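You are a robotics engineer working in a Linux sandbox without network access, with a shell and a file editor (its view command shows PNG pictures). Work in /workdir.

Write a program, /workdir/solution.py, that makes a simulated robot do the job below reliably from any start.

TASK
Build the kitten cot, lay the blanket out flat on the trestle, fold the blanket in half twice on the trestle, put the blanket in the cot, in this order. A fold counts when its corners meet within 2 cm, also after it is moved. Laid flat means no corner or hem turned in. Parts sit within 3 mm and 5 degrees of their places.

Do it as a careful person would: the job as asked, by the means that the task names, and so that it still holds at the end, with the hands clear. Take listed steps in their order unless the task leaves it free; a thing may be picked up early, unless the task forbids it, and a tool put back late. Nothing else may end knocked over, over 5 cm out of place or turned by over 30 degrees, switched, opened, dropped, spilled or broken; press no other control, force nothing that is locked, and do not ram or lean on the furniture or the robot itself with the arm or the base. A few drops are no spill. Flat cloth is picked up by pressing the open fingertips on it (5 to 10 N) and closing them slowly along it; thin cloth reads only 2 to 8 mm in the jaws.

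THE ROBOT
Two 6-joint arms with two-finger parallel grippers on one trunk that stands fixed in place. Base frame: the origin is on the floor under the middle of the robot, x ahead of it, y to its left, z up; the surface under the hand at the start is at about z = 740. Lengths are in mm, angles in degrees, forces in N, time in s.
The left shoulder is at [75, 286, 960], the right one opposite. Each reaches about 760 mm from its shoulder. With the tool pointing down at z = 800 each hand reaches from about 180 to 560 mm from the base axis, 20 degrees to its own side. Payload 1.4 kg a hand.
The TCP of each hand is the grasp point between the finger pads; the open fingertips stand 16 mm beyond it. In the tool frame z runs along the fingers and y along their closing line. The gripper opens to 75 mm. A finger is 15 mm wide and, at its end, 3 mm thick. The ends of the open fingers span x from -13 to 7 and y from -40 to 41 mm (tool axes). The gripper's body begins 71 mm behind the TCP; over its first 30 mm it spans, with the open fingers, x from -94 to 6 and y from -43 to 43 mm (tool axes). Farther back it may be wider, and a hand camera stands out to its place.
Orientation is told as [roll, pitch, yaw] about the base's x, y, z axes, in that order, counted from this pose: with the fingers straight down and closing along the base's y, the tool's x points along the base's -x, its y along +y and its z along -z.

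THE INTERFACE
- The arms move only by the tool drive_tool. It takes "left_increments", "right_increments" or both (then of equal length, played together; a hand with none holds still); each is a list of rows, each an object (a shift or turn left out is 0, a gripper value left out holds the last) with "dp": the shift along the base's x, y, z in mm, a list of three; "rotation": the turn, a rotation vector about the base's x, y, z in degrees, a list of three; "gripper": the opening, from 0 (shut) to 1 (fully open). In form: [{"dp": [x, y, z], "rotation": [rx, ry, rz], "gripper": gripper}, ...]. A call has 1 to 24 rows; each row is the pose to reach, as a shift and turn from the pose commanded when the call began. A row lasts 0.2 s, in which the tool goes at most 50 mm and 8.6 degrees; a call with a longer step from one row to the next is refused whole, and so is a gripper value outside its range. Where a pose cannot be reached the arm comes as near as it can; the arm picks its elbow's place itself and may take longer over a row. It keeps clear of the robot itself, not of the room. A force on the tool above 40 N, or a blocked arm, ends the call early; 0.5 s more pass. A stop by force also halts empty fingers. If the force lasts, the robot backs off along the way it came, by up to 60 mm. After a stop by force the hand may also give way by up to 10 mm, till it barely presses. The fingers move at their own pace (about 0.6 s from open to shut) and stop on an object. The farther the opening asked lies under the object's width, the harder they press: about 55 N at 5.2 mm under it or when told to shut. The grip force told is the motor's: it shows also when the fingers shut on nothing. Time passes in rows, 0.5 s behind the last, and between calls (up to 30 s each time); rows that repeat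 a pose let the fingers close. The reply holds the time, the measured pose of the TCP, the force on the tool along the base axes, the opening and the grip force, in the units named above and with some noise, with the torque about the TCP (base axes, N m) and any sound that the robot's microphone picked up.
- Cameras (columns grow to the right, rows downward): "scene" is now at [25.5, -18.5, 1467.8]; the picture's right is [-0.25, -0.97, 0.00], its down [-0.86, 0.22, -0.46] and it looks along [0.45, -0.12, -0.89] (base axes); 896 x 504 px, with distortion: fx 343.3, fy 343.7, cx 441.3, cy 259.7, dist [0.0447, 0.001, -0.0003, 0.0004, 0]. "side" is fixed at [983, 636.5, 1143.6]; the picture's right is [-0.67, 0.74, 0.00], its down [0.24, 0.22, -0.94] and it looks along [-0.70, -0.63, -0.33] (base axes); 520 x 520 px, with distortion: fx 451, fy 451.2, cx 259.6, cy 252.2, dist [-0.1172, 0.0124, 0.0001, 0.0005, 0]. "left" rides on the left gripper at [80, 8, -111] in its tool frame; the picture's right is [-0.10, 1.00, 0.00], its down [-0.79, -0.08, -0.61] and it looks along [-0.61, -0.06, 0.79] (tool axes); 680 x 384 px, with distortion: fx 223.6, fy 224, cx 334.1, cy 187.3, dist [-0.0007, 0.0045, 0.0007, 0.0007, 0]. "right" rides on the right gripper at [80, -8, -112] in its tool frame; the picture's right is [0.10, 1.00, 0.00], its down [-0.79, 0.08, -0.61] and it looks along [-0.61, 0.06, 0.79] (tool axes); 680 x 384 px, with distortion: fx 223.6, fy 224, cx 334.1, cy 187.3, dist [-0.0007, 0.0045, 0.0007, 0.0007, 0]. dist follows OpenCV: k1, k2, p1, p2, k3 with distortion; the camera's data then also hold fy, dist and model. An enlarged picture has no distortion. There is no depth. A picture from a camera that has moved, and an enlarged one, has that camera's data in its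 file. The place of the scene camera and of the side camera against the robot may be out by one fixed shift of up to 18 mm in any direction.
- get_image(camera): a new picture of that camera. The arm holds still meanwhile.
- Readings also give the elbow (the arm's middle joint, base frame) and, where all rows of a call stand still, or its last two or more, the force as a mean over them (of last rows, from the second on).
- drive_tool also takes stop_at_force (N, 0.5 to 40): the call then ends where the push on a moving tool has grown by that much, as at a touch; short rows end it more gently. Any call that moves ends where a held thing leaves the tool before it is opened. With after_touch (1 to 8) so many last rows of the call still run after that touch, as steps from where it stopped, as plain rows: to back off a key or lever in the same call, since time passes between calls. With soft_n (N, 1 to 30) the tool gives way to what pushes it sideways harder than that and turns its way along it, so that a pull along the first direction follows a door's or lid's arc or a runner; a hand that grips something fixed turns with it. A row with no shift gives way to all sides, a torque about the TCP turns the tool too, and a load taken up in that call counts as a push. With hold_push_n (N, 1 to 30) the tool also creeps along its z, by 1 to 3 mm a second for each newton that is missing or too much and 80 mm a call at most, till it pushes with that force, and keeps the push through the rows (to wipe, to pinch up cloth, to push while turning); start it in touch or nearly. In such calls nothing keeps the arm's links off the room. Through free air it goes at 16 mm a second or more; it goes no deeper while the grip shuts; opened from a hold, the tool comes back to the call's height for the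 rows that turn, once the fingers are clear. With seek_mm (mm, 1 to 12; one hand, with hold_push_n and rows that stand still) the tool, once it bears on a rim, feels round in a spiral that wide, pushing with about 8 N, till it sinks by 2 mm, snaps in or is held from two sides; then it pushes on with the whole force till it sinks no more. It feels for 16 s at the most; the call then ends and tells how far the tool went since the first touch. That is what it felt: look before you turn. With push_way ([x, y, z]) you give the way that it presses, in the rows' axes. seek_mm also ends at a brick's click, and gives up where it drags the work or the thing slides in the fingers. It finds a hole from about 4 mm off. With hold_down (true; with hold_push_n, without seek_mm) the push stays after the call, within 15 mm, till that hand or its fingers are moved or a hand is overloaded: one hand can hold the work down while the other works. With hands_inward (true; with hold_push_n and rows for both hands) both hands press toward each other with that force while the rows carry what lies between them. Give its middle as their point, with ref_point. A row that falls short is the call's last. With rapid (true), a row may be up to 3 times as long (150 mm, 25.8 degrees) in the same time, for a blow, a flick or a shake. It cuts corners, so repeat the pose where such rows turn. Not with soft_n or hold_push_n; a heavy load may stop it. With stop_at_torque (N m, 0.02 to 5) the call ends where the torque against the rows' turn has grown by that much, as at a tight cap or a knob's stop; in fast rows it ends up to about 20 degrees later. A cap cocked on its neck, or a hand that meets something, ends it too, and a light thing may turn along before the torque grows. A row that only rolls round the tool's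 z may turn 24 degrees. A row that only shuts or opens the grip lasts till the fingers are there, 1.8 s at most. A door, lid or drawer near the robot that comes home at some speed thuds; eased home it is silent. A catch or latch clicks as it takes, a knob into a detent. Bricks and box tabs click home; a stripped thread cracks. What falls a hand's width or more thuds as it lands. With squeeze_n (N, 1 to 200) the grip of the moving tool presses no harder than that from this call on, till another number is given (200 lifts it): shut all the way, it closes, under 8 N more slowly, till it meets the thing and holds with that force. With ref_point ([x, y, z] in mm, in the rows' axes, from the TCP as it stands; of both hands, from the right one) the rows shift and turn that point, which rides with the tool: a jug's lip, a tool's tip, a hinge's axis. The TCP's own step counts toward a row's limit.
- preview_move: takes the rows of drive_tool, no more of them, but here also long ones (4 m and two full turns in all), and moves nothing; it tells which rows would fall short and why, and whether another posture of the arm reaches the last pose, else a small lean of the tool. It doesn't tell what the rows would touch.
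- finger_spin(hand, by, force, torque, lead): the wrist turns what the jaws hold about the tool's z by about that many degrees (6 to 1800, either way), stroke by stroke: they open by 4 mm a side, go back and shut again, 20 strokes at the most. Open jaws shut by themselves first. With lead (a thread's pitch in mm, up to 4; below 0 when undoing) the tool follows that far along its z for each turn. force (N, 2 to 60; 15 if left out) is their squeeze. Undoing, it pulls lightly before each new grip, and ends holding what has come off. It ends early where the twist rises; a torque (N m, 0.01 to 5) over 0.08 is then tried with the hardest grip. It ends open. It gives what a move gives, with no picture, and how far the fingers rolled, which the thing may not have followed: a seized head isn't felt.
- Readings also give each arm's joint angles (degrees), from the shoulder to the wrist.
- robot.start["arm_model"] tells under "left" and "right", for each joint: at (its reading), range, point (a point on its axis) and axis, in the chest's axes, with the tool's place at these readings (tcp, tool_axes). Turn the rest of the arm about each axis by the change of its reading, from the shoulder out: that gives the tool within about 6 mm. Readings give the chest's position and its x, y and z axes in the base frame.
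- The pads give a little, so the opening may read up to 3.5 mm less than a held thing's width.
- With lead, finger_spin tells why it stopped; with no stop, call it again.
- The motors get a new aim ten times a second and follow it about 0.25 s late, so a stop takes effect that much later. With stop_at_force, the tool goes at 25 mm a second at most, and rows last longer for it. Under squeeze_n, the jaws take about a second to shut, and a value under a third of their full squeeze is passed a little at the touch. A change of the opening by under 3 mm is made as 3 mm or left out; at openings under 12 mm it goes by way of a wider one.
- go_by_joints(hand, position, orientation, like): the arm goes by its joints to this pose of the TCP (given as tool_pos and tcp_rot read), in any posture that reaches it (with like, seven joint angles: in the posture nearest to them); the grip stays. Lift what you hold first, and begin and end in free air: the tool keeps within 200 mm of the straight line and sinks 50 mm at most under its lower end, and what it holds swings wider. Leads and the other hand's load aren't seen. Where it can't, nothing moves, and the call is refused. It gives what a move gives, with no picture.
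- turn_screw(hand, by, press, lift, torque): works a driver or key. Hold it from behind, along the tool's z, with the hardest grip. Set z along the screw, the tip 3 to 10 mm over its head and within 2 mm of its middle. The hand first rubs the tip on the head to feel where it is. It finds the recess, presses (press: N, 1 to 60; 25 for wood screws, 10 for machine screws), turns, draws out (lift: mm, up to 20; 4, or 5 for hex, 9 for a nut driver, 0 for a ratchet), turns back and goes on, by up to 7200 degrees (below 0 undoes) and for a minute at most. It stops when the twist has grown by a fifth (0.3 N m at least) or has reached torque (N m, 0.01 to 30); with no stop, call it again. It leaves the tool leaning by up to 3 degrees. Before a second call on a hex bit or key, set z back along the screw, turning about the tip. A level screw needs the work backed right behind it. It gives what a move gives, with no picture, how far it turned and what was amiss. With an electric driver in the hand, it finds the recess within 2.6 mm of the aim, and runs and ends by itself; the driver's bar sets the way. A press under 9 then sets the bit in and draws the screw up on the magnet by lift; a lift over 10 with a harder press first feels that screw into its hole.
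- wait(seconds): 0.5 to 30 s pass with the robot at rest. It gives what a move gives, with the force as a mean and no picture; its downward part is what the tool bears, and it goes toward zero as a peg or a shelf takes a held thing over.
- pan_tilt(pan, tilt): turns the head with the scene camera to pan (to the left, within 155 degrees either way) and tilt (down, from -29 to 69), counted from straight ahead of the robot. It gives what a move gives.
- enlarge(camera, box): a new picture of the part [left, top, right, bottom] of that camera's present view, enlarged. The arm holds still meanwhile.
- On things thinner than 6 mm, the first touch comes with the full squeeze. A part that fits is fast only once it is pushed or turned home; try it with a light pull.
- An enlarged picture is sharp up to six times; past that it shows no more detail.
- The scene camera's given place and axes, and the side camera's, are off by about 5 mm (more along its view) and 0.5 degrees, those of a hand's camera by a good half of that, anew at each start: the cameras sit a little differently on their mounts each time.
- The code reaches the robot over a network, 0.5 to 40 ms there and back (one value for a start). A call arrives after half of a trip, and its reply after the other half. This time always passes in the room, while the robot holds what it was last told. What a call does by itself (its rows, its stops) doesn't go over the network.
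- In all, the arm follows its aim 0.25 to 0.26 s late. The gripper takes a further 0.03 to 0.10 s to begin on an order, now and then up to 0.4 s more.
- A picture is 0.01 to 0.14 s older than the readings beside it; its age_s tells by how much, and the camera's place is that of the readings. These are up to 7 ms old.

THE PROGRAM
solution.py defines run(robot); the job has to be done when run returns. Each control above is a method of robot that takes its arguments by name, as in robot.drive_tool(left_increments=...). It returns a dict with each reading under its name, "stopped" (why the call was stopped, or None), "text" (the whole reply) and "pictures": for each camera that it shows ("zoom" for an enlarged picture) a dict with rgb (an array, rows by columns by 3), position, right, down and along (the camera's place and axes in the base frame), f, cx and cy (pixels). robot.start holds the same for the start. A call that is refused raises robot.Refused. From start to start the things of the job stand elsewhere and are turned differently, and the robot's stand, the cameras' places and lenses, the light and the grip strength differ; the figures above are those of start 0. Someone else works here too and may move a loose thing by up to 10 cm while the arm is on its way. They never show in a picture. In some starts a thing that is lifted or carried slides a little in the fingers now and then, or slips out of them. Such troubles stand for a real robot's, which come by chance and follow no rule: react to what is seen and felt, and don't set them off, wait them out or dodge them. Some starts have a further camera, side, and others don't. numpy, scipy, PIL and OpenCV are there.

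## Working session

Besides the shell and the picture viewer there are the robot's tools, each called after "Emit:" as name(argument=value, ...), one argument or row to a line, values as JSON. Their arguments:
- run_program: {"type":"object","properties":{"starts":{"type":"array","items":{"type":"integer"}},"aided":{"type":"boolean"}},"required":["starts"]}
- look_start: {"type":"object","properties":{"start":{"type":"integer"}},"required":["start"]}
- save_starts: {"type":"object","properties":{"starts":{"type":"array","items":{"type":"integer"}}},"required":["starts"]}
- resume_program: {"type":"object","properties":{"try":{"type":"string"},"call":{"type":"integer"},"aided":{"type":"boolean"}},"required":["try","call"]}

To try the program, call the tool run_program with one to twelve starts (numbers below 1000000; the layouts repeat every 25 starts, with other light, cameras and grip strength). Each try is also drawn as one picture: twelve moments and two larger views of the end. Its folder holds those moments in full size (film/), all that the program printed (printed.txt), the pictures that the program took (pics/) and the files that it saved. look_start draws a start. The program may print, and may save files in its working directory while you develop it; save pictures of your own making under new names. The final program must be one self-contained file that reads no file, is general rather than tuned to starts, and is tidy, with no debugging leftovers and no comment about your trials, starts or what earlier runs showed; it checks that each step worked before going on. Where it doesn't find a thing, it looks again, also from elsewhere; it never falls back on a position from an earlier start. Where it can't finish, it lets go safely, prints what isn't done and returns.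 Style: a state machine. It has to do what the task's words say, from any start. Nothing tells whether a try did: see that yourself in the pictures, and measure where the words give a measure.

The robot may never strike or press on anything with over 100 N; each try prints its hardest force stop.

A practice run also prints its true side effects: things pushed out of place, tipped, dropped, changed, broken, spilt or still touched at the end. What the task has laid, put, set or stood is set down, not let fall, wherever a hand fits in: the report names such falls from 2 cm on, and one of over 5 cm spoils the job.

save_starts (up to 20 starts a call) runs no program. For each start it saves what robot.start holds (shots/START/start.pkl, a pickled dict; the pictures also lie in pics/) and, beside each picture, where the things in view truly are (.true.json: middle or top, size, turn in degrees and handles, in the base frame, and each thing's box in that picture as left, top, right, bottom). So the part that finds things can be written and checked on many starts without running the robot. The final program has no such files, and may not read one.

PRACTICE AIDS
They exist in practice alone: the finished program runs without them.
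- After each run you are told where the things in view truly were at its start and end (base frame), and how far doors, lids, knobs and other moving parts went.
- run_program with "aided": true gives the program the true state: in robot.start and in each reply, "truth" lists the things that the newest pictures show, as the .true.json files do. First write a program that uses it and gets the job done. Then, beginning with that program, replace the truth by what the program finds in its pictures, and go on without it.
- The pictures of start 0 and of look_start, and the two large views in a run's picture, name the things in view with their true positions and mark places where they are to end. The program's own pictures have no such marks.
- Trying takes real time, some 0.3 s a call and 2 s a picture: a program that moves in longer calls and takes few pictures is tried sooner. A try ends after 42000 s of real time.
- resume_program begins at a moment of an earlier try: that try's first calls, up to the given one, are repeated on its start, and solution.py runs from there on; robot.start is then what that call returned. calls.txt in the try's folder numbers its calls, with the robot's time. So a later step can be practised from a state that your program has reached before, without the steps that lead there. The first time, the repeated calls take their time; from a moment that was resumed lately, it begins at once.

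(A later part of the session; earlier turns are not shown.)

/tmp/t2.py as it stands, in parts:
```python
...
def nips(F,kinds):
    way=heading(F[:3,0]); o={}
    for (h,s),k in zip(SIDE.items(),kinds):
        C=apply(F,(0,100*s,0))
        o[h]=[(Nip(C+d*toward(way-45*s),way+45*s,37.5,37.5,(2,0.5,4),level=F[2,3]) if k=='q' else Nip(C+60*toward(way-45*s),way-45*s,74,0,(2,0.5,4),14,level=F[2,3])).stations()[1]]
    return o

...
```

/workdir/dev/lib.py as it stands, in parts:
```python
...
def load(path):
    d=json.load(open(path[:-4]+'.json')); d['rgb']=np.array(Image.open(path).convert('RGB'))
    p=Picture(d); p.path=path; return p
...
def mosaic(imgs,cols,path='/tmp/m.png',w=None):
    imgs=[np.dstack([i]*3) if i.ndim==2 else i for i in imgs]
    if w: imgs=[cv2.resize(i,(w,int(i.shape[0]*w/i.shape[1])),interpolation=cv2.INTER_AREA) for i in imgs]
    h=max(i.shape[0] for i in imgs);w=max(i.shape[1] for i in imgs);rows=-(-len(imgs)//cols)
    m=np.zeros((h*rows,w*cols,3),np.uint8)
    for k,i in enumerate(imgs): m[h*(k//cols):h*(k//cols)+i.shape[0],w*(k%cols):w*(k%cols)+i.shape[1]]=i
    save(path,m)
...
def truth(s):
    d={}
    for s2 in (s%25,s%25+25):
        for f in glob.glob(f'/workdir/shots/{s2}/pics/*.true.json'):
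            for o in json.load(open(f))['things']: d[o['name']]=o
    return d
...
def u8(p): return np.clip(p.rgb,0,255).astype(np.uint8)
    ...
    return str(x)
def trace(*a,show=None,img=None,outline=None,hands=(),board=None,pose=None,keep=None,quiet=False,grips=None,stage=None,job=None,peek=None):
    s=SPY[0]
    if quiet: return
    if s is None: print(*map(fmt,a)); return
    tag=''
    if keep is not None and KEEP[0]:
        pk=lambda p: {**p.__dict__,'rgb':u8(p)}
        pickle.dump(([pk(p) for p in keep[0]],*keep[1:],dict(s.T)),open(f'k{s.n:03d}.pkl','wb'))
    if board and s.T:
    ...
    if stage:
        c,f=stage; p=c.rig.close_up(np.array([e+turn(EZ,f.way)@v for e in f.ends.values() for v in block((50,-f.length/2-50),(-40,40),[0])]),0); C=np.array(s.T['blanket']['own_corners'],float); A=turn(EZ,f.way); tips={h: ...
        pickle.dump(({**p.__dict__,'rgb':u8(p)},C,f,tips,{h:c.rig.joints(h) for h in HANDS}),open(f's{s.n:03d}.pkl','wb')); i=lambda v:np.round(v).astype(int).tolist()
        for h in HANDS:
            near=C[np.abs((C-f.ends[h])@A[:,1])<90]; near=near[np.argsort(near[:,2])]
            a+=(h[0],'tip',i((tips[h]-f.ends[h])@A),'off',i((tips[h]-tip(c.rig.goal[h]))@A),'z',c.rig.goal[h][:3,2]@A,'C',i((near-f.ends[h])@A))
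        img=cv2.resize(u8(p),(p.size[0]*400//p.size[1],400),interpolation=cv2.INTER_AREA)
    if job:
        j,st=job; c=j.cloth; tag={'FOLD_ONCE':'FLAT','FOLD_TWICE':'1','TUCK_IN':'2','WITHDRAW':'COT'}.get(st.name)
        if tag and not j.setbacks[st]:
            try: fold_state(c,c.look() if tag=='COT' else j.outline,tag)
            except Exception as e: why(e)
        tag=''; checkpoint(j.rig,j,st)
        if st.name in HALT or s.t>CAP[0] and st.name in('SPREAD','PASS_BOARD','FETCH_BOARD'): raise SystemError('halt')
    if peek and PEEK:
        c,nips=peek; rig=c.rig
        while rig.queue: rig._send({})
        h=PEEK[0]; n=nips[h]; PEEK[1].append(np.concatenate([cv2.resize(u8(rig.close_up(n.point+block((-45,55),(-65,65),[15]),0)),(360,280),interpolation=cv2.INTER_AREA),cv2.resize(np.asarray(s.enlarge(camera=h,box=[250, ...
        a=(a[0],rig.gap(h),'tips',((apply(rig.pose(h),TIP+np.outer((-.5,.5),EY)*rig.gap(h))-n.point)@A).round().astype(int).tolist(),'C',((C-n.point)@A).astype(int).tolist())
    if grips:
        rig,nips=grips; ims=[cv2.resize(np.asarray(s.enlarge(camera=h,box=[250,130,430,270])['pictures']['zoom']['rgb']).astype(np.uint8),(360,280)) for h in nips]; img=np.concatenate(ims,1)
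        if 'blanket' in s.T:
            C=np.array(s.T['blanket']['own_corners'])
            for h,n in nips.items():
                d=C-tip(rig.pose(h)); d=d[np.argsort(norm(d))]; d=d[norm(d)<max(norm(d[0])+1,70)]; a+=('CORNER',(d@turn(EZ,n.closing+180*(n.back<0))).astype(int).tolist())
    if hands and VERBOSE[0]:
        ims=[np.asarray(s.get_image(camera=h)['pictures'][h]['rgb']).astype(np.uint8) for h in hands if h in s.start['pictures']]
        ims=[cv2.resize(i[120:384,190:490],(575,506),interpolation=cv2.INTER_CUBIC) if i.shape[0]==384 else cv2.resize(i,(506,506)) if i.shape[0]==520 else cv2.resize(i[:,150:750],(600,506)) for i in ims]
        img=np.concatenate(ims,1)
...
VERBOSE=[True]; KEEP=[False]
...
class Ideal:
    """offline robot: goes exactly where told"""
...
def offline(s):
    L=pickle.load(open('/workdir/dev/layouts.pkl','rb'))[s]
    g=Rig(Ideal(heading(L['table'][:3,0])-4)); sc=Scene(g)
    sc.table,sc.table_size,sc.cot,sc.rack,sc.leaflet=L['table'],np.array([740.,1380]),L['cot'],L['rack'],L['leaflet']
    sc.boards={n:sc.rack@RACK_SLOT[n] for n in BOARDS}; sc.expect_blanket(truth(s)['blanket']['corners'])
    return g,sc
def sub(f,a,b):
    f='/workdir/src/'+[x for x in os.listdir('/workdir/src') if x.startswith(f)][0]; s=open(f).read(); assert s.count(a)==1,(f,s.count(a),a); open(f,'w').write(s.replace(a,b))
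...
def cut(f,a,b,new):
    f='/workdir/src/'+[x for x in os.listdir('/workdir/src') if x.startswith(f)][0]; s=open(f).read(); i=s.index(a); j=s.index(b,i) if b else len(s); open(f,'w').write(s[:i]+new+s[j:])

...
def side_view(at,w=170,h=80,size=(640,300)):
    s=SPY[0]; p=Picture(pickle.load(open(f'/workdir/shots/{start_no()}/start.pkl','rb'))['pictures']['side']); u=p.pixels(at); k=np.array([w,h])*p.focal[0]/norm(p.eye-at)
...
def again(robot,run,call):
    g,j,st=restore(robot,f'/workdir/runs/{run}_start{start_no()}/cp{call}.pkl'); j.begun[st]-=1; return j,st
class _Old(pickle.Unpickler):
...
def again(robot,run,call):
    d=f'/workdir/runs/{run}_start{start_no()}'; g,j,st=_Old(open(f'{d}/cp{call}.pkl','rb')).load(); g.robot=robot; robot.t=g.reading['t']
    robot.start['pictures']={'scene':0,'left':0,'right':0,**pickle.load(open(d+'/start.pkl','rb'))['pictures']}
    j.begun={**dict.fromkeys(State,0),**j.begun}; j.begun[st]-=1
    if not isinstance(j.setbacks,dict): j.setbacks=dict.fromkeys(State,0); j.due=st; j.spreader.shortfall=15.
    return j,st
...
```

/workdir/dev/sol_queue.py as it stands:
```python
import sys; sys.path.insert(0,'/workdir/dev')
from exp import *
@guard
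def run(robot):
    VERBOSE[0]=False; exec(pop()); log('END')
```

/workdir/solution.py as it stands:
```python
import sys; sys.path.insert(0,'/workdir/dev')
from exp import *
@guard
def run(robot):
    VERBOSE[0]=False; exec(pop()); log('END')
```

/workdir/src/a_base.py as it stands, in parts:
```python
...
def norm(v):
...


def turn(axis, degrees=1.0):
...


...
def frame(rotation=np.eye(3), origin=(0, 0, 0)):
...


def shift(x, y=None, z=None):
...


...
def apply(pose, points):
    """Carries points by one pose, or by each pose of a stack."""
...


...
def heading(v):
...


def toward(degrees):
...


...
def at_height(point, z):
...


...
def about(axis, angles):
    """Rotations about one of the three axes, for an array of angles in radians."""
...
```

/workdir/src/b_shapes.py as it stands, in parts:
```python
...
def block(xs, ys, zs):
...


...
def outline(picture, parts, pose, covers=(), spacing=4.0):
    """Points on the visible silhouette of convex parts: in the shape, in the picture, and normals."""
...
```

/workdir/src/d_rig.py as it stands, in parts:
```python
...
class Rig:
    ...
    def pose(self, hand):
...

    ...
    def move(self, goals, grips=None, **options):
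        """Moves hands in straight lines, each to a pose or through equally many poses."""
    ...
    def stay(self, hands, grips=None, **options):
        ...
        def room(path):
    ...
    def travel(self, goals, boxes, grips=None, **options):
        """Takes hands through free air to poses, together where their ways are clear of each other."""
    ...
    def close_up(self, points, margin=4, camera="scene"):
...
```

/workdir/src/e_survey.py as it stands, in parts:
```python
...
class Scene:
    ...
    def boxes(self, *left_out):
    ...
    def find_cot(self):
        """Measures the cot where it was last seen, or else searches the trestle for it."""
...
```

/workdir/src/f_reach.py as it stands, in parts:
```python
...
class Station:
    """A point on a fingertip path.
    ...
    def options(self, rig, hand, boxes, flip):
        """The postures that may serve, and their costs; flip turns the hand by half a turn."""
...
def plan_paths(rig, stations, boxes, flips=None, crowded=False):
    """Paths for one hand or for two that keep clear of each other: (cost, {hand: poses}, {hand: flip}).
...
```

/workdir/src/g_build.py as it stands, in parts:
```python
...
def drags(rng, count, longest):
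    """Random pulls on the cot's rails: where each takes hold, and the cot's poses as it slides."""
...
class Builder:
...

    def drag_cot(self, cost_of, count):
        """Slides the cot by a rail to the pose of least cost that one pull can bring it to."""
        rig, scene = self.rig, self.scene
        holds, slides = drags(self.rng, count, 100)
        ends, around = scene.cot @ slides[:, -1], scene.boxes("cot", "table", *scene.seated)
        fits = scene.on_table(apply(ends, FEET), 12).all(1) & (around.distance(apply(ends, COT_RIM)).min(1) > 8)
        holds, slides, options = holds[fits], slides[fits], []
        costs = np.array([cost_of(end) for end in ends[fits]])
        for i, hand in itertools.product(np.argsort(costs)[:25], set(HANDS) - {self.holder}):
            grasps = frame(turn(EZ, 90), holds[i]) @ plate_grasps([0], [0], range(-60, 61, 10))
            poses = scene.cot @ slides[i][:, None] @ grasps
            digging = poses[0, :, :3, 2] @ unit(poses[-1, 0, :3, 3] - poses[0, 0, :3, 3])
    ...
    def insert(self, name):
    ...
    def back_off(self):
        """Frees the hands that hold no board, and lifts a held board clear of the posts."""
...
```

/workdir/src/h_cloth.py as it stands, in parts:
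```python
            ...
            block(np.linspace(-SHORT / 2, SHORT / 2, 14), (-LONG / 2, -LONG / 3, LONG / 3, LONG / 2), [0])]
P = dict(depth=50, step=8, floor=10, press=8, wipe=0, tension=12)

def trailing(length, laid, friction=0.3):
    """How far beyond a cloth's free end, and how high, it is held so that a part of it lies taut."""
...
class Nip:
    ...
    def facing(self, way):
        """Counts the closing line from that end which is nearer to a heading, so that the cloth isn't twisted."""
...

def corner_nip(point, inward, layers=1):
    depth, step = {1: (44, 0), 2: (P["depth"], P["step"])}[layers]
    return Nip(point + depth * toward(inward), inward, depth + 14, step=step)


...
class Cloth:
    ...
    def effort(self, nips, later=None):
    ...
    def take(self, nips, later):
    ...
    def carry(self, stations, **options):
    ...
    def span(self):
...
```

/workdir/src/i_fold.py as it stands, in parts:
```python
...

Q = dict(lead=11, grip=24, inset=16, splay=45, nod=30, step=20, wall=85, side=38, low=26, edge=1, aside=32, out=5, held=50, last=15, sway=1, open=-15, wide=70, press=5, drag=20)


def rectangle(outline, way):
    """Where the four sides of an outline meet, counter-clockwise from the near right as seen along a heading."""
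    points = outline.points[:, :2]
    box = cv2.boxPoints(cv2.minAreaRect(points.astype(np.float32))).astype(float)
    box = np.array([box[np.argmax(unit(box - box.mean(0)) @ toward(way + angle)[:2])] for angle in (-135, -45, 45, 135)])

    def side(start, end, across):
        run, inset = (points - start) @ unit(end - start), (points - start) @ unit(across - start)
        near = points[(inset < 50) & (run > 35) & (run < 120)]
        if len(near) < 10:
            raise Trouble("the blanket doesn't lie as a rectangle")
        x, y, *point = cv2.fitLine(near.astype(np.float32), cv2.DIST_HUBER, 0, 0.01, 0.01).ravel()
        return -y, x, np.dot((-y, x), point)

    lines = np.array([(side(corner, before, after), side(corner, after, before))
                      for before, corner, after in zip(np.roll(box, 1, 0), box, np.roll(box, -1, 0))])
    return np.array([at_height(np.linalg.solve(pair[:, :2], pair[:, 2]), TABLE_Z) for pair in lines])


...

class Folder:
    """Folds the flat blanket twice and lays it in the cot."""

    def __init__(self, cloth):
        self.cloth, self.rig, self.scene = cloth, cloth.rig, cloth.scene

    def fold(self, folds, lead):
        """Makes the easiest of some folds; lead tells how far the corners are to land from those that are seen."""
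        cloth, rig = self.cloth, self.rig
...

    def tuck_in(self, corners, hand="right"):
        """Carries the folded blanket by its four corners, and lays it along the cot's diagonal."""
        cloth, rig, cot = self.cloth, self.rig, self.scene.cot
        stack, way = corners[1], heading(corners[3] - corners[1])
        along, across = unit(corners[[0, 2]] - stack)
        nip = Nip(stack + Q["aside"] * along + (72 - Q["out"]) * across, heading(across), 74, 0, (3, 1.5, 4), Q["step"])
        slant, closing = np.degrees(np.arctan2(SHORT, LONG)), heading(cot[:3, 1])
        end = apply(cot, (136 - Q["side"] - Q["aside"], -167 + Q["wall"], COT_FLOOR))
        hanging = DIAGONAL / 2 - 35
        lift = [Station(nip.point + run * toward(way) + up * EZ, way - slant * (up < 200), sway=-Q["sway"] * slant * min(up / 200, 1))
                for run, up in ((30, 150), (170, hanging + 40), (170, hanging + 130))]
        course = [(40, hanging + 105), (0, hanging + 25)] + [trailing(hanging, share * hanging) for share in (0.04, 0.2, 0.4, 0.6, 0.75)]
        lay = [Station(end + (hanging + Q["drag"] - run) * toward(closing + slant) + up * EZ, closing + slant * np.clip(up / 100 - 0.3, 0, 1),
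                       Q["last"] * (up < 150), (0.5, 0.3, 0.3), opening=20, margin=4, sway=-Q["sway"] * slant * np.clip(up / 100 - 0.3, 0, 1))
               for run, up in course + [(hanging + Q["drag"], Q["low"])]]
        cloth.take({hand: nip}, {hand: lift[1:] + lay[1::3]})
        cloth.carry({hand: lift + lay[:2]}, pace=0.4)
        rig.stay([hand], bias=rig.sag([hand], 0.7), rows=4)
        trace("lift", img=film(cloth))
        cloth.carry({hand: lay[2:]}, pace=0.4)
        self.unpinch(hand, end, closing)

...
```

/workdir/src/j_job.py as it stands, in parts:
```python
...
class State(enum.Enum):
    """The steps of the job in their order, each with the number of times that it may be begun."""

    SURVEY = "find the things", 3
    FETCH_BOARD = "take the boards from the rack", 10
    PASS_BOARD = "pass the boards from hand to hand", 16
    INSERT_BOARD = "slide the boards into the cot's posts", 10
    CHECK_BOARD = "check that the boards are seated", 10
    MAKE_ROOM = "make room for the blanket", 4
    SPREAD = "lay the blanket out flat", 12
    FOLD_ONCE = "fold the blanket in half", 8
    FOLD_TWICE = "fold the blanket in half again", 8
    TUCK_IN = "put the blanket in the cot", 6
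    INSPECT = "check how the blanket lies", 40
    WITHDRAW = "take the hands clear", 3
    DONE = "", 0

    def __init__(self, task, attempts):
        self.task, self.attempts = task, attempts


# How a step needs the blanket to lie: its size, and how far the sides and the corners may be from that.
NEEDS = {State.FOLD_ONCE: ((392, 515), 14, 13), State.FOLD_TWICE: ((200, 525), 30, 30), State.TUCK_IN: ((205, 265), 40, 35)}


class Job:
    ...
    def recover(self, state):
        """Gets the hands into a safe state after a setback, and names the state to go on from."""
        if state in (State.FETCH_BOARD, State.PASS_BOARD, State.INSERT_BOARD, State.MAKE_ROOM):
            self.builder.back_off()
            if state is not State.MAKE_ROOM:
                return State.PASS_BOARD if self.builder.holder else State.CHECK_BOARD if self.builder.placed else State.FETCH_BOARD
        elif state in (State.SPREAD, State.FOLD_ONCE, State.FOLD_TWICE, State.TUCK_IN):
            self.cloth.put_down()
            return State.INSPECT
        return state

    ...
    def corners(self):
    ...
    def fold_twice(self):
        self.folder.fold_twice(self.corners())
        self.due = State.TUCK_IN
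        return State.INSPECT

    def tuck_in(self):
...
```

View /tmp/m.png

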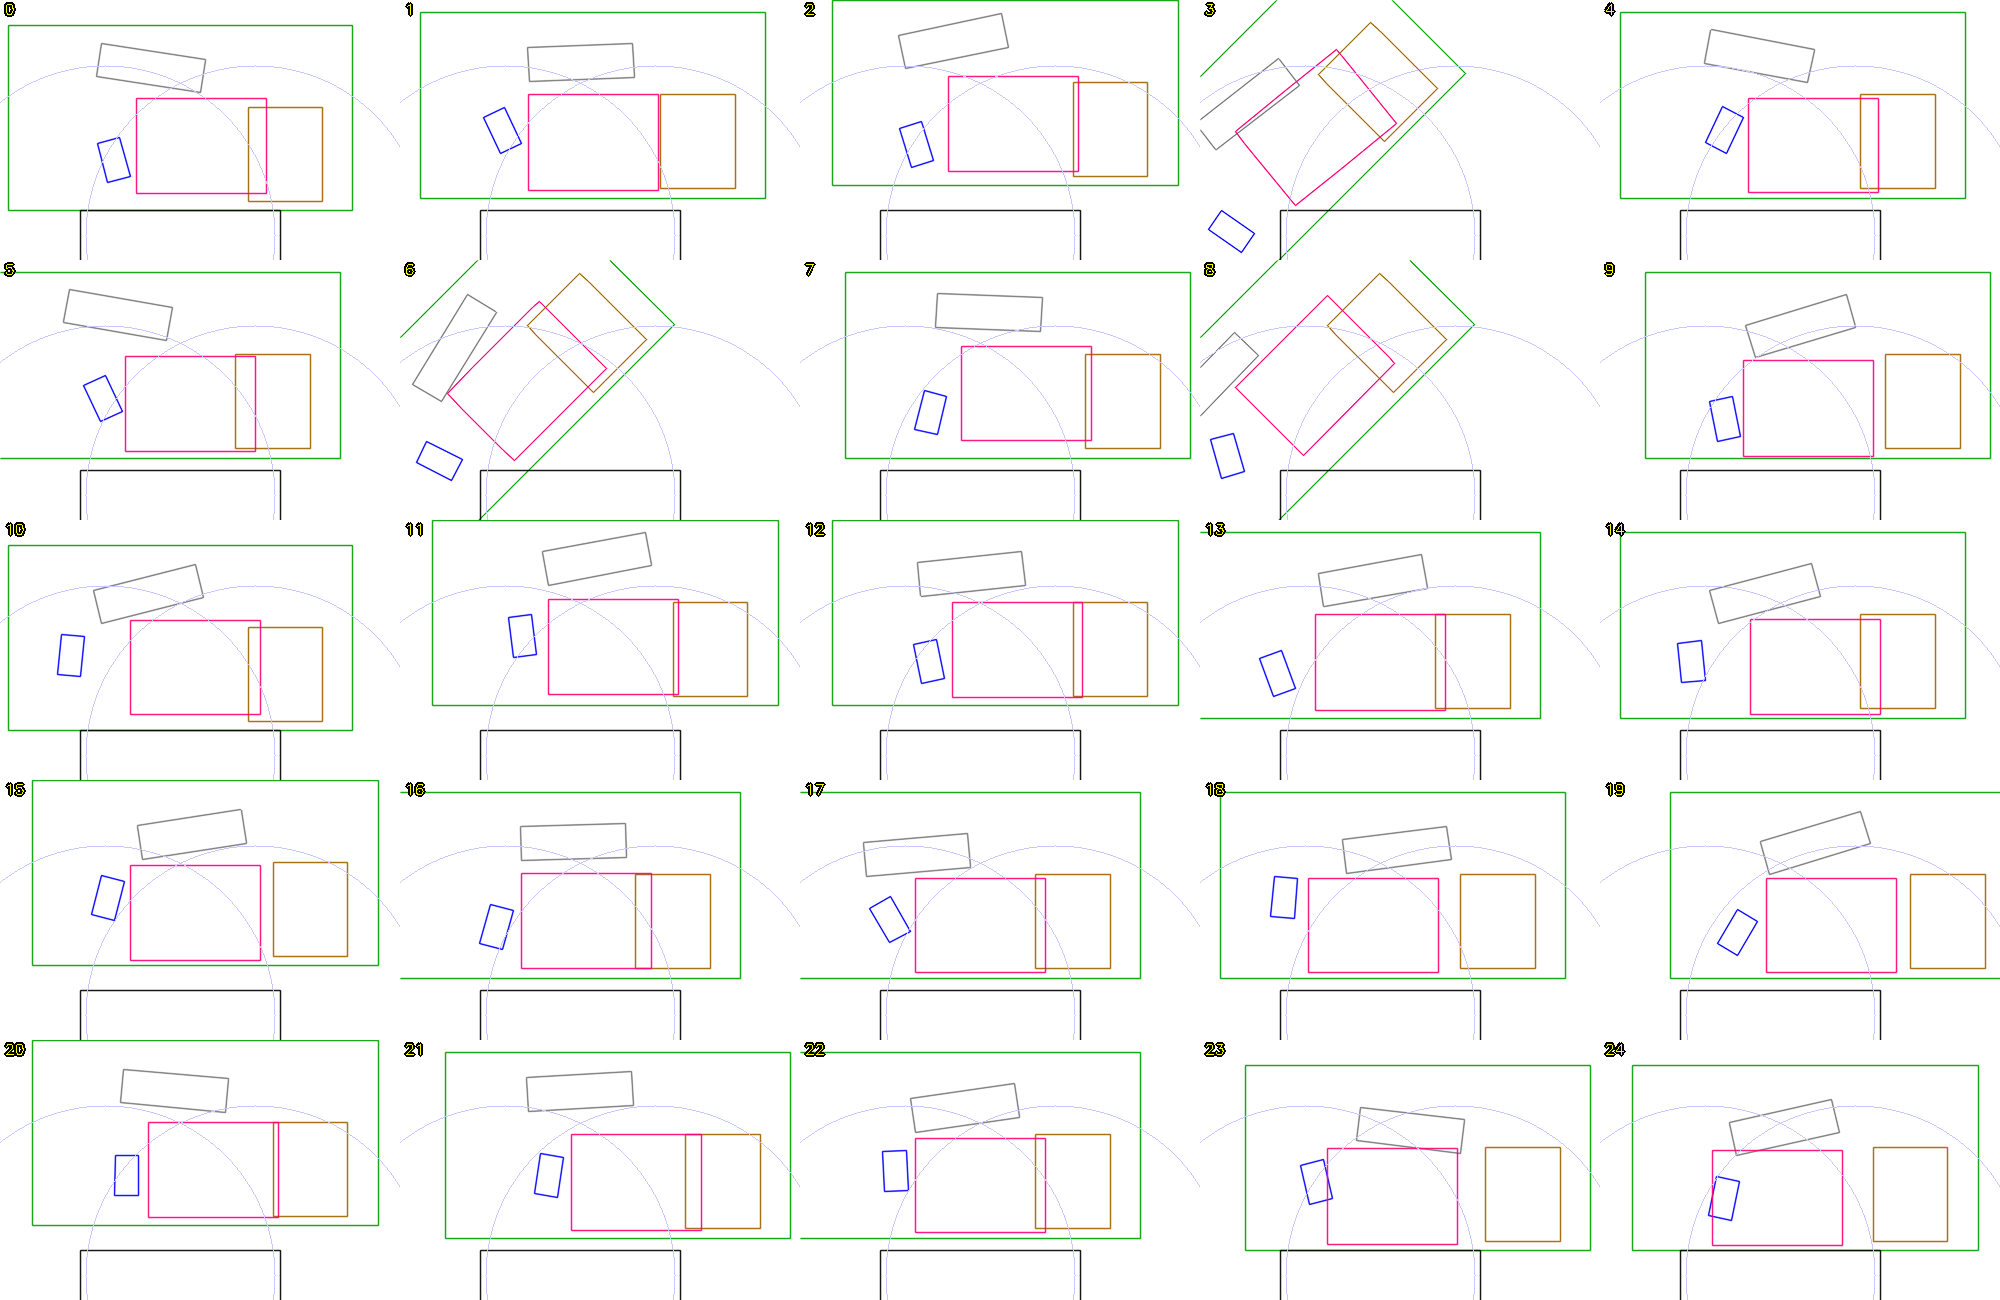

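```bash
cd /workdir; cp -r src bak/src_j; cat > /tmp/e.py <<'E'
import sys; sys.path.insert(0,'/workdir/dev')
from lib import *
sub('g','def drag_cot(self, cost_of, count):','def drag_cot(self, cost_of, count, longest=100):')
sub('g','drags(self.rng, count, 100)','drags(self.rng, count, longest)')
sub('h','''def corner_nip(point''','''class Squeeze(Nip):
    """The fingertips stand on the trestle on either side of a corner, and gather all its layers as they follow it inward."""

    def __init__(self, corner, inward, depth):
        super().__init__(corner + depth * toward(inward), inward + 90, 37.5, 37.5, (2, 0.5, 4))
        self.slide = P["slide"] * toward(inward)

    def shutting(self, start, end, share):
        return shift(share * self.slide) @ start


def corner_nip(point''')
sub('h','P = dict(','P = dict(slide=15, ')
sub('i','''class Folder:''','''class Transfer:
    """The way of the hands that carry the folded blanket by its open short edge and lay it along the cot.

    side tells whether the left hand takes that edge's near end (1) or its far one (-1).
    """

    def __init__(self, corners, side):
        held, free = corners[:2].mean(0), corners[2:].mean(0)
        way, self.sides = heading(free - held), {"left": side, "right": -side}
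        self.start, self.length = frame(turn(EZ, way), held), norm(free - held)
        self.half, self.hanging = norm(corners[1] - held) - Q["narrow"], self.length - Q["short"]
        self.nips = {hand: Squeeze(corners[(1 - side) // 2], way - 45 * side, Q["d"]).facing(way) for hand, side in self.sides.items()}

    def bed(self, cot):
        """Where in the cot the held edge is to lie."""
        return max((cot @ frame(turn(EZ, 90 * end), (0, -Q["end"] * end, COT_FLOOR)) for end in (1, -1)),
                   key=lambda bed: self.sides["left"] * bed[1, 1])

    def strain(self, cot):
        """How far the hands must stretch, or huddle up to the body, to lay the blanket in a cot that stands so."""
        points = apply(self.bed(cot), [[(run, side * self.half, 0) for run in (self.length, 30)] for side in self.sides.values()])
        reach = norm((points - [[ARM_BASE[hand]] for hand in self.sides])[..., :2])
        return ((np.maximum(reach - (620, 560), 0) / 50) ** 2 + (np.maximum(310 - points[..., 0], 0) / 25) ** 2).sum()

    def stations(self, place, course):
        """The hands turn from the lying cloth to the hanging one as they rise."""
        return {hand: [Station(apply(place, (run, side * self.half, up)), heading(place[:3, 0]) + 45 * side * (1 - Q["hangturn"] * share), 0,
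                               (0.4, 0.2, 0.5 - 0.2 * share), opening=40 - 20 * share, margin=4, give=30 * int(share),
                               sway=-15 * side * (1 + share))
                       for run, up in course for share in [np.clip(up / 100 - 0.3, 0, 1)]] for hand, side in self.sides.items()}

    def lift(self, cot):
        rise = self.stations(self.start, [(70, 110), (0.6 * self.length, self.hanging - 20), (0.6 * self.length, self.hanging + 100)])
        over = self.stations(self.bed(cot), [(0.6 * self.length, self.hanging + 80), (self.length + Q["drag"], self.hanging + 20)])
        return {hand: rise[hand] + over[hand] for hand in HANDS}

    def descent(self, cot):
        course = [trailing(self.hanging, share * self.hanging) for share in (0.05, 0.2, 0.4, 0.6, 0.75)]
        return self.stations(self.bed(cot), [(self.length + Q["drag"] - run, up) for run, up in course] + [(Q["short"] - 8, Q["low"])])

    def course(self, cot):
        return {hand: self.lift(cot)[hand][2::2] + self.descent(cot)[hand][2::3] for hand in HANDS}


class Folder:''')
cut('i','    def tuck_in(self, corners',None,'''    def transfer(self, corners):
        return min((Transfer(corners, side) for side in (1, -1)), key=lambda way: self.cloth.effort(way.nips) - 3 * way.sides["left"])

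    def tuck_in(self, corners):
        cloth, rig, cot, transfer = self.cloth, self.rig, self.scene.cot, self.transfer(corners)
        cloth.take(transfer.nips, transfer.course(cot))
        trace("taken", tuck=cloth)
        cloth.carry(transfer.lift(cot), pace=0.4)
        rig.stay(HANDS, bias=rig.sag(HANDS, 0.7), rows=4)
        trace("over", tuck=cloth)
        cloth.carry(transfer.descent(cot), pace=0.4)
        trace("laid", tuck=cloth)
        cloth.flips, way = {}, heading(transfer.bed(cot)[:3, 0])
        rig.stay(HANDS, dict.fromkeys(HANDS, (10, Q["wide"])), rows=6, more=True)
        rig.move({hand: shift(100 * EZ - 10 * toward(way - 45 * side)) @ rig.goal[hand] for hand, side in transfer.sides.items()}, pace=0.4)
''')
cut('i','Q = dict(','\n\n\ndef rect','Q = dict(lead=11, grip=24, inset=16, splay=45, nod=30, d=36, narrow=40, short=42, end=125, hangturn=1, drag=10, low=18, wide=45)')
sub('j','''    TUCK_IN = "put''','''    DRAW_COT_NEAR = "draw the cot up to the blanket", 8
    TUCK_IN = "put''')
sub('j','''State.FOLD_TWICE: ((200, 525), 30, 30), State.TUCK_IN: ((205, 265), 40, 35)}''','''State.FOLD_TWICE: ((200, 525), 30, 30),
         State.DRAW_COT_NEAR: ((205, 265), 40, 35), State.TUCK_IN: ((205, 265), 40, 35)}''')
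sub('j','''State.INSERT_BOARD, State.MAKE_ROOM):
            self.builder.back_off()
            if state is not State.MAKE_ROOM:
                return State.PASS_BOARD if self.builder.holder else State.CHECK_BOARD if self.builder.placed else State.FETCH_BOARD
        elif''','''State.INSERT_BOARD):
            self.builder.back_off()
            return State.PASS_BOARD if self.builder.holder else State.CHECK_BOARD if self.builder.placed else State.FETCH_BOARD
        if state in (State.MAKE_ROOM, State.DRAW_COT_NEAR):
            self.builder.back_off()
        if''')
sub('j','''        self.due = State.TUCK_IN
        return State.INSPECT
''','''        self.due = State.DRAW_COT_NEAR
        return State.INSPECT

    def draw_cot_near(self):
        """Slides the cot to where both hands reach into it."""
        scene, transfer = self.scene, self.folder.transfer(self.corners())

        def strain(cot):
            return transfer.strain(cot) + (max(55 - scene.room(self.outline.points[::10], cot).min(), 0) / 12) ** 2

        scene.find_cot()
        for allowed in (1.5, 3, 6, 15):
            trace("strain", strain(scene.cot), transfer.strain(scene.cot))
            if strain(scene.cot) > allowed:
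                self.builder.drag_cot(lambda cot: strain(cot) + norm(apply(cot, FEET) - apply(scene.cot, FEET)).max() / 200, 5000, 240)
        self.due = State.TUCK_IN
        return State.INSPECT
''')
s=open('/workdir/dev/lib.py').read()
s=s.replace("job=None,peek=None):","job=None,peek=None,tuck=None):").replace("    if grips:\n","""    if tuck:
        c=tuck; at=(tip(c.rig.pose('left'))+tip(c.rig.pose('right')))/2; at=at_height(at,(at[2]+760)/2); img=cv2.resize(u8(c.rig.close_up(at+block((-190,190),(-190,190),[0]),0)),(460,400),interpolation=cv2.INTER_AREA)
        if 'side' in s.start['pictures'] and VERBOSE[0]: img=np.concatenate([img,side_view(at,230,200,(460,400))])
        C=np.array(s.T['blanket']['own_corners'],float)[c.ids][[1,0,3,2]]; a+=((C-at_height(C[0],740)).astype(int).tolist(),'max',int(max(norm((p-q)[:2]) for p in C for q in C)),'span',c.span(),norm(tip(c.rig.goal['left'])-tip(c.rig.goal['right'])),[c.rig.gap(h) for h in HANDS])
    if grips:
""").replace("'TUCK_IN':'2'","'DRAW_COT_NEAR':'2'").replace("j.begun={**dict.fromkeys(State,0),**j.begun};","j.begun={**dict.fromkeys(State,0),**j.begun}; j.setbacks={**dict.fromkeys(State,0),**j.setbacks};")
open('/workdir/dev/lib.py','w').write(s)
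E
python3 /tmp/e.py; cat dev/off_job.py; head -c 600 runs/067*/calls.txt; tail -n 3 runs/067*/calls.txt
```

```text
import sys; sys.path.insert(0,'/workdir/dev')
from lib import *
import lib
from lib import _Old
s,call=map(int,sys.argv[2:4]); g,j,st=_Old(open(f'runs/{sys.argv[1]}_start{s}/cp{call}.pkl','rb')).load()
r=Ideal(); r.P=dict(g.sent); g.robot=r; c=j.cloth; j.setbacks=dict.fromkeys(State,0); j.spreader.shortfall=15.
o=j.outline; c.look=lambda:o; t=time.time()
try: getattr(j,sys.argv[4])()
except Trouble as e: print(e,[(t.name,t.lineno) for t in traceback.extract_tb(e.__traceback__)[1:]])
print(r.t,time.time()-t)
1 1.2 s pan_tilt
2 5.2 s drive_tool
3 5.2 s get_image
4 5.4 s enlarge
5 10.6 s drive_tool
6 10.7 s enlarge
7 12.9 s drive_tool
8 14.1 s drive_tool
9 16.8 s drive_tool
10 17.7 s drive_tool
11 19.9 s drive_tool
12 19.9 s enlarge
13 20.1 s get_image
14 20.8 s enlarge
15 21.4 s enlarge
16 25.8 s drive_tool
17 27.2 s drive_tool
18 29.3 s drive_tool
19 30.9 s drive_tool
20 30.9 s enlarge
21 36.5 s drive_tool
22 37.4 s drive_tool
23 42.8 s drive_tool
24 45.1 s drive_tool
25 45.1 s enlarge
26 45.2 s get_image
27 45.2 s enlarge
28 51.0 s drive_tool
29 52.5 s drive_tool
30 54.0 s drive_tool
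31 56.2 s dr122 231.2 s drive_tool
123 231.2 s enlarge
124 231.2 s enlarge
```

```bash
cd /workdir; sed -i "s/g.robot=robot; robot.t=g.reading\['t'\]/g.robot=robot; robot.t=g.reading['t']; robot.n=call; open('start.pkl','wb').write(open(d+'\/start.pkl','rb').read())/" dev/lib.py
cat > /tmp/t3.py <<'E'
import sys; sys.path.insert(0,'/workdir/dev')
from lib import *
import lib
g,j,st=lib._Old(open('/workdir/runs/059_start13/cp101.pkl','rb')).load(); c=j.cloth; sc=j.scene
r=Ideal(); r.P=dict(g.sent); g.robot=r; R0=j.corners(); print(R0); O=j.outline.points.copy(); rng=np.random.default_rng(0)
for dy in (0,-60,-125):
    R=R0+(0,dy,0); t=time.time(); T=j.folder.transfer(R); print(T.sides,time.time()-t)
    cots=frame(about(2,np.radians(rng.uniform(-125,-55,4000))),rng.uniform((400,-600,740),(550,-150,740),(4000,3)))
    cost=[T.strain(k)+(max(55-sc.room(O[::10]+(0,dy,0),k).min(),0)/12)**2+norm(apply(k,FEET)-apply(j.home,FEET)).max()/200 for k in cots]; cot=cots[np.argmin(cost)]
    sc.cot=cot; sc.boards={n:cot@SEATS[n] for n in BOARDS}
    print(dy,min(cost),T.strain(cot),cot[:3,3],heading(cot[:3,1]),c.effort(T.nips),c.effort(T.nips,T.course(cot)))
    B=sc.boxes('table','blanket')
    for h in HANDS: print(h,[round(float(s.options(g,h,B,0)[1].min(initial=99)),1) for s in T.lift(cot)[h]+T.descent(cot)[h]])
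    print(plan_paths(g,{h:T.nips[h].stations()+T.lift(cot)[h]+T.descent(cot)[h] for h in HANDS},B)[::2])
E
python3 /tmp/t3.py
```

```text
[[ 318.5 -137.3  740. ]
 [ 518.8 -130.6  740. ]
 [ 503.   138.1  740. ]
 [ 295.2  114.1  740. ]]
{'left': 1, 'right': -1} 1.2890987396240234
0 8.907227049307926 7.932619953970528 [ 408.1 -339.1  740. ] 7.8201599715896535 21.19793644615836 inf
left [0.0, 0.0, 0.0, 0.3, 0.5, 0.4, 0.2, 0.1, 0.1, 0.2, 0.8]
right [0.1, 0.3, 0.6, 0.3, 0.3, 0.2, 0.1, 0.0, 0.0, 0.1, 0.3]
(inf, {'left': 0, 'right': 0})
{'left': 1, 'right': -1} 0.7758574485778809
-60 18.46297391820113 16.527252713705465 [ 407.8 -387.8  740. ] 3.4562218273668224 42.95822872438095 85.26767314494252
left [0.0, 0.0, 0.0, 0.5, 8.4, 2.4, 0.5, 0.3, 0.2, 1.4, 1.7]
right [0.1, 0.3, 0.5, 0.3, 0.3, 0.2, 0.1, 0.0, 0.0, 0.1, 0.3]
(np.float64(86.23096712485244), {'right': 0, 'left': 0})
{'left': 1, 'right': -1} 1.0046064853668213
-125 34.07452845962464 30.94199314241819 [ 402.6 -455.2  740. ] 7.592896166288422 46.84344350612511 inf
left [0.2, 0.0, 0.1, 7.3, 99.0, 99.0, 11.0, 2.2, 2.9, 99.0, 99.0]
right [0.1, 0.2, 0.4, 0.3, 0.4, 0.3, 0.1, 0.1, 0.0, 0.1, 0.3]
(inf, {})
```

```bash
cd /workdir; python3 - <<'E'
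import sys; sys.path.insert(0,'/workdir/dev')
from lib import *
T=truth(21)
for k,v in T.items(): print(k,{a:b for a,b in v.items() if a not in('name','box')})
for s in range(25):
    g,sc=offline(s); p=apply(sc.rack,RACK); print(s,int(p[:,1].min()),sc.rack[:2,3].astype(int),int(heading(sc.rack[:3,0])),end=' | ')
E
ls runs/059_start5 | grep -v -E '^(d[0-9]|o[0-9]|cp|s[0-9]|z[0-9])'; grep -il rack runs/*/*.txt runs/*/*.json 2>/dev/null | grep -v -E 'src.txt|log.txt' | head
```

```text
headboard {'centre': [464.0, 150.0, 820.0], 'size': [268.0, 9.0, 149.0], 'yaw': -9.0, 'tilt': 0, 'foot_top_z': [746.0, 895.0]}
footboard {'centre': [457.0, 101.0, 781.0], 'size': [268.0, 9.0, 70.0], 'yaw': -9.0, 'tilt': 0, 'foot_top_z': [746.0, 816.0]}
blanket {'centre': [431.0, -139.0, 764.0], 'corners': [[398.0, -274.0, 762.0], [546.0, -53.0, 752.0], [431.0, -25.0, 743.0], [270.0, -224.0, 747.0]], 'top_z': 811.0, 'own_corners': [[373.0, -85.0, 743.0], [509.0, -31.0, 755.0], [413.0, -155.0, 803.0], [275.0, -238.0, 743.0]], 'lies_open': 0.22}
trestle {'top': [580.0, -150.0, 740.0], 'size': [1380.0, 740.0], 'yaw': -90.0}
cot {'top': [435.0, -570.0, 768.0], 'size': [266.0, 328.0], 'yaw': -90.0}
board rack {'centre': [460.0, 125.0, 753.0], 'size': [160.0, 94.0, 26.0], 'yaw': -9.0, 'tilt': 0, 'foot_top_z': [740.0, 766.0]}
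kitten cot {'centre': [435.0, -570.0, 782.0], 'size': [298.0, 376.0, 85.0], 'yaw': -90.0, 'tilt': 0, 'foot_top_z': [740.0, 825.0]}
0 200 [361 267] 15 | 1 236 [481 313] 25 | 2 187 [424 256] 17 | 3 503 [ 75 596] 55 | 4 146 [482 224] -26 | 5 233 [448 310] 25 | 6 472 [199 565] 63 | 7 134 [391 199] -13 | 8 544 [219 612] 15 | 9 158 [366 221] 12 | 10 382 [460 438] -6 | 11 175 [538 232] 7 | 12 144 [437 207] 12 | 13 339 [387 411] 19 | 14 300 [435 356] 6 | 15 223 [529 290] -15 | 16 269 [414 336] -15 | 17 281 [443 362] 29 | 18 331 [532 385] -5 | 19 90 [392 171] -29 | 20 166 [459 215] -1 | 21 66 [460 125] -9 | 22 288 [478 340] 3 | 23 192 [434 256] 13 | 24 165 [368 227] -10 | calls.pkl
calls.txt
film
film.png
log.txt
pics
printed.txt
solution.py
src.txt
start.pkl
runs/003_start6/printed.txt
runs/055_start1/printed.txt
```

```bash
cd /workdir; cat > dev/queue.txt <<'E'
j,st=again(robot,'059',101); g=j.rig; sc=j.scene; a=u8(g.close_up(apply(sc.rack,RACK*(1.8,1.6,3)))); g.travel({'left':frame(turn(EZ,110)@DOWN,apply(sc.rack,(20,-135,110)))},sc.boxes()); b=np.asarray(robot.get_image(camera='left')['pictures']['left']['rgb']).astype(np.uint8); mosaic([a,b,side_view(sc.rack[:3,3]+20*EZ,150,80,(680,360))],2,w=680)
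E
```

```text
(no output)
```

Emit:
resume_program(
  try="059_start13",
  call=101,
  aided=true,
)

```text
start 13: the program ran to its end; ended at 184 s after 4 calls; force stops 0; side effects: none; picture: runs/068_start13/film.png
truly, at the start (base frame, mm): headboard middle [379.0, 435.0, 820.0], turned 20.0 degrees; footboard middle [396.0, 388.0, 781.0], turned 20.0 degrees; blanket middle [426.0, 14.0, 764.0], its own corners [[366.0, 67.0, 743.0], [500.0, 126.0, 754.0], [414.0, -8.0, 799.0], [269.0, -83.0, 743.0]], 23% lying open; trestle top [580.0, 50.0, 740.0], turned -90.0 degrees; cot top [435.0, -370.0, 768.0], turned -90.0 degrees; board rack middle [387.0, 411.0, 753.0], turned 20.0 degrees; kitten cot middle [435.0, -370.0, 782.0], turned -90.0 degrees
truly, at the end (base frame, mm): headboard middle [379.0, 435.0, 820.0], turned 20.0 degrees; footboard middle [396.0, 388.0, 781.0], turned 20.0 degrees; blanket middle [411.0, -20.0, 751.0], its own corners [[514.0, -129.0, 761.0], [515.0, -132.0, 755.0], [511.0, -138.0, 750.0], [515.0, -127.0, 743.0]], 26% lying open; trestle top [580.0, 50.0, 740.0], turned -90.0 degrees; cot top [434.0, -461.0, 768.0], turned -90.0 degrees; board rack middle [387.0, 411.0, 753.0], turned 20.0 degrees; kitten cot middle [434.0, -461.0, 782.0], turned -90.0 degrees; cot leaflet middle [755.0, 17.0, 873.0], turned -80.0 degrees
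```

View /tmp/m.png

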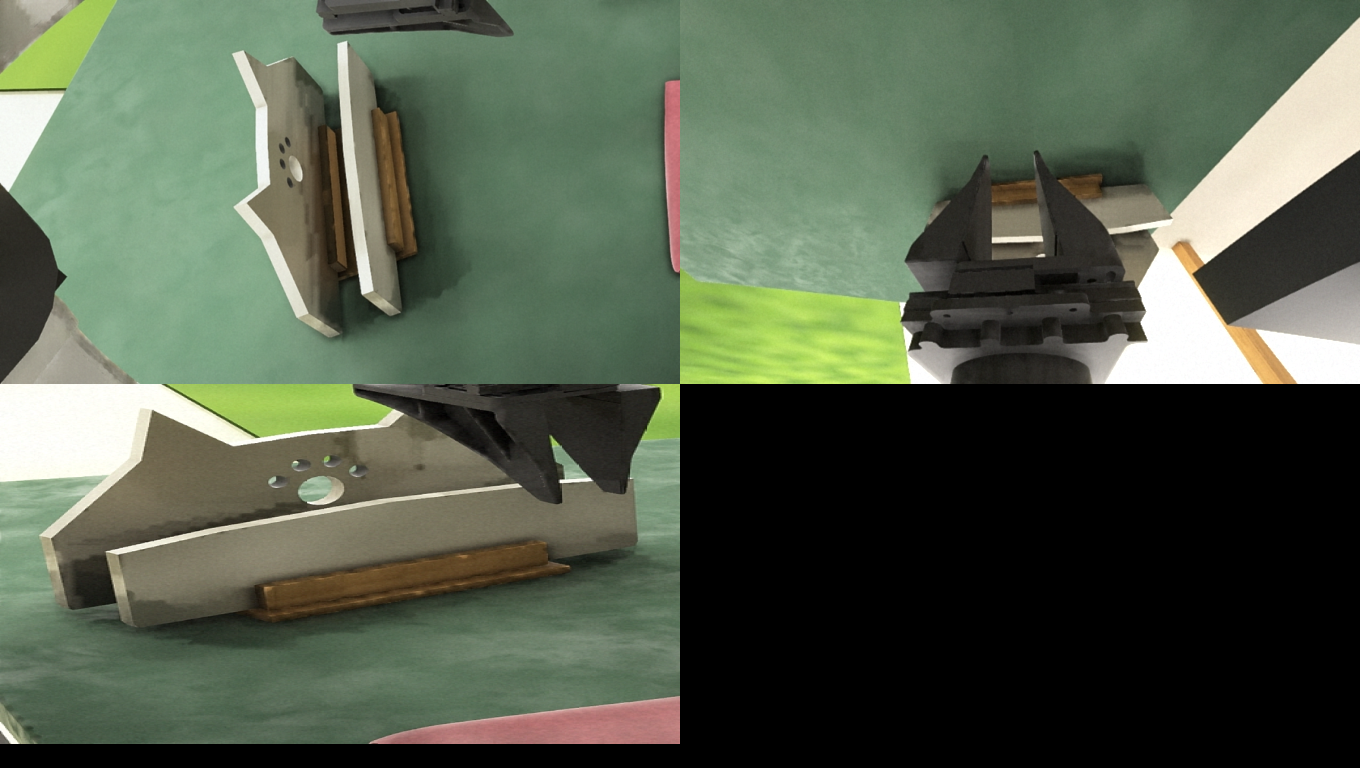

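```bash
cd /workdir; cat > dev/queue.txt <<'E'
j,st=again(robot,'059',101); g=j.rig; sc=j.scene; f=lambda y,z: sc.rack@frame(turn(EX,25)@DOWN,(0,y,z))@shift(-TIP); g.travel({'left':f(-80,60)},sc.boxes(),{'left':0}); g.move({'left':f(-60,16)},bias=g.sag(['left'])); g.move({'left':f(30,16)},pace=0.2,stop_at_force=18); log(tip(g.pose('left'))-tip(g.goal['left'])); g.move({'left':f(-60,80)})
E
```

```text
(no output)
```

Emit:
resume_program(
  try="059_start13",
  call=101,
  aided=true,
)

```text
start 13: the program ran to its end; ended at 182 s after 0 calls; force stops 0; side effects: none; picture: runs/069_start13/film.png
truly, at the start (base frame, mm): headboard middle [379.0, 435.0, 820.0], turned 20.0 degrees; footboard middle [396.0, 388.0, 781.0], turned 20.0 degrees; blanket middle [426.0, 14.0, 764.0], its own corners [[366.0, 67.0, 743.0], [500.0, 126.0, 754.0], [414.0, -8.0, 799.0], [269.0, -83.0, 743.0]], 23% lying open; trestle top [580.0, 50.0, 740.0], turned -90.0 degrees; cot top [435.0, -370.0, 768.0], turned -90.0 degrees; board rack middle [387.0, 411.0, 753.0], turned 20.0 degrees; kitten cot middle [435.0, -370.0, 782.0], turned -90.0 degrees
truly, at the end (base frame, mm): headboard middle [379.0, 435.0, 820.0], turned 20.0 degrees; footboard middle [396.0, 388.0, 781.0], turned 20.0 degrees; blanket middle [411.0, -20.0, 751.0], its own corners [[514.0, -129.0, 761.0], [515.0, -132.0, 755.0], [511.0, -138.0, 750.0], [515.0, -127.0, 743.0]], 26% lying open; trestle top [580.0, 50.0, 740.0], turned -90.0 degrees; cot top [434.0, -461.0, 768.0], turned -90.0 degrees; kitten cot middle [434.0, -461.0, 782.0], turned -90.0 degrees; board rack middle [387.0, 411.0, 753.0], turned 20.0 degrees; cot leaflet middle [755.0, 17.0, 873.0], turned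 -80.0 degrees
```

```bash
cd /workdir; cat runs/069*/log.txt
```

```text
BEGIN Mon Jan  4 01:19:42 2027 j,st=again(robot,'059',101); g=j.rig; sc=j.scene; f=lambda y,z: sc.rack@frame(turn(EX,25)@DOWN,(0,y,z))@shift(-TIP); g.travel({'left':f(-80,60)},sc.boxes(),{'left':0}); g.move({'left':f(-60,16)},bias=g.sag(['left'])); g.move({'left':f(30,16)},pace=0.2,stop_at_force=18); log(tip(g.pose('left'))-tip(g.goal['left'])); g.move({'left':f(-60,80)})
EXC NameError("name 'sc' is not defined") [('run', 5), ('<module>', 1), ('<lambda>', 1)]
```

```bash
cd /workdir; sed -i "s/exec(pop())/exec(pop(),{**globals(),'robot':robot})/" dev/sol_queue.py; cp dev/sol_queue.py solution.py; head -n1 runs/069*/log.txt | cut -c32- > dev/queue.txt; cat dev/queue.txt | cut -c1-50
```

```text
j,st=again(robot,'059',101); g=j.rig; sc=j.scene; 
```

Emit:
resume_program(
  try="059_start13",
  call=101,
  aided=true,
)

```text
start 13: the program ran to its end; ended at 192 s after 4 calls; force stops 0; side effects: none; picture: runs/070_start13/film.png
truly, at the start (base frame, mm): headboard middle [379.0, 435.0, 820.0], turned 20.0 degrees; footboard middle [396.0, 388.0, 781.0], turned 20.0 degrees; blanket middle [426.0, 14.0, 764.0], its own corners [[366.0, 67.0, 743.0], [500.0, 126.0, 754.0], [414.0, -8.0, 799.0], [269.0, -83.0, 743.0]], 23% lying open; trestle top [580.0, 50.0, 740.0], turned -90.0 degrees; cot top [435.0, -370.0, 768.0], turned -90.0 degrees; board rack middle [387.0, 411.0, 753.0], turned 20.0 degrees; kitten cot middle [435.0, -370.0, 782.0], turned -90.0 degrees
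truly, at the end (base frame, mm): headboard middle [358.0, 493.0, 820.0], turned 20.0 degrees; footboard middle [376.0, 446.0, 781.0], turned 20.0 degrees; blanket middle [411.0, -20.0, 751.0], its own corners [[514.0, -129.0, 761.0], [515.0, -132.0, 755.0], [511.0, -138.0, 750.0], [515.0, -127.0, 743.0]], 26% lying open; trestle top [580.0, 50.0, 740.0], turned -90.0 degrees; cot top [434.0, -461.0, 768.0], turned -90.0 degrees; board rack middle [367.0, 470.0, 753.0], turned 20.0 degrees; kitten cot middle [434.0, -461.0, 782.0], turned -90.0 degrees
```

```bash
cd /workdir; tail -n +2 runs/070*/log.txt
```

```text
[ 1.7 -4.4 -3.7]
END
```

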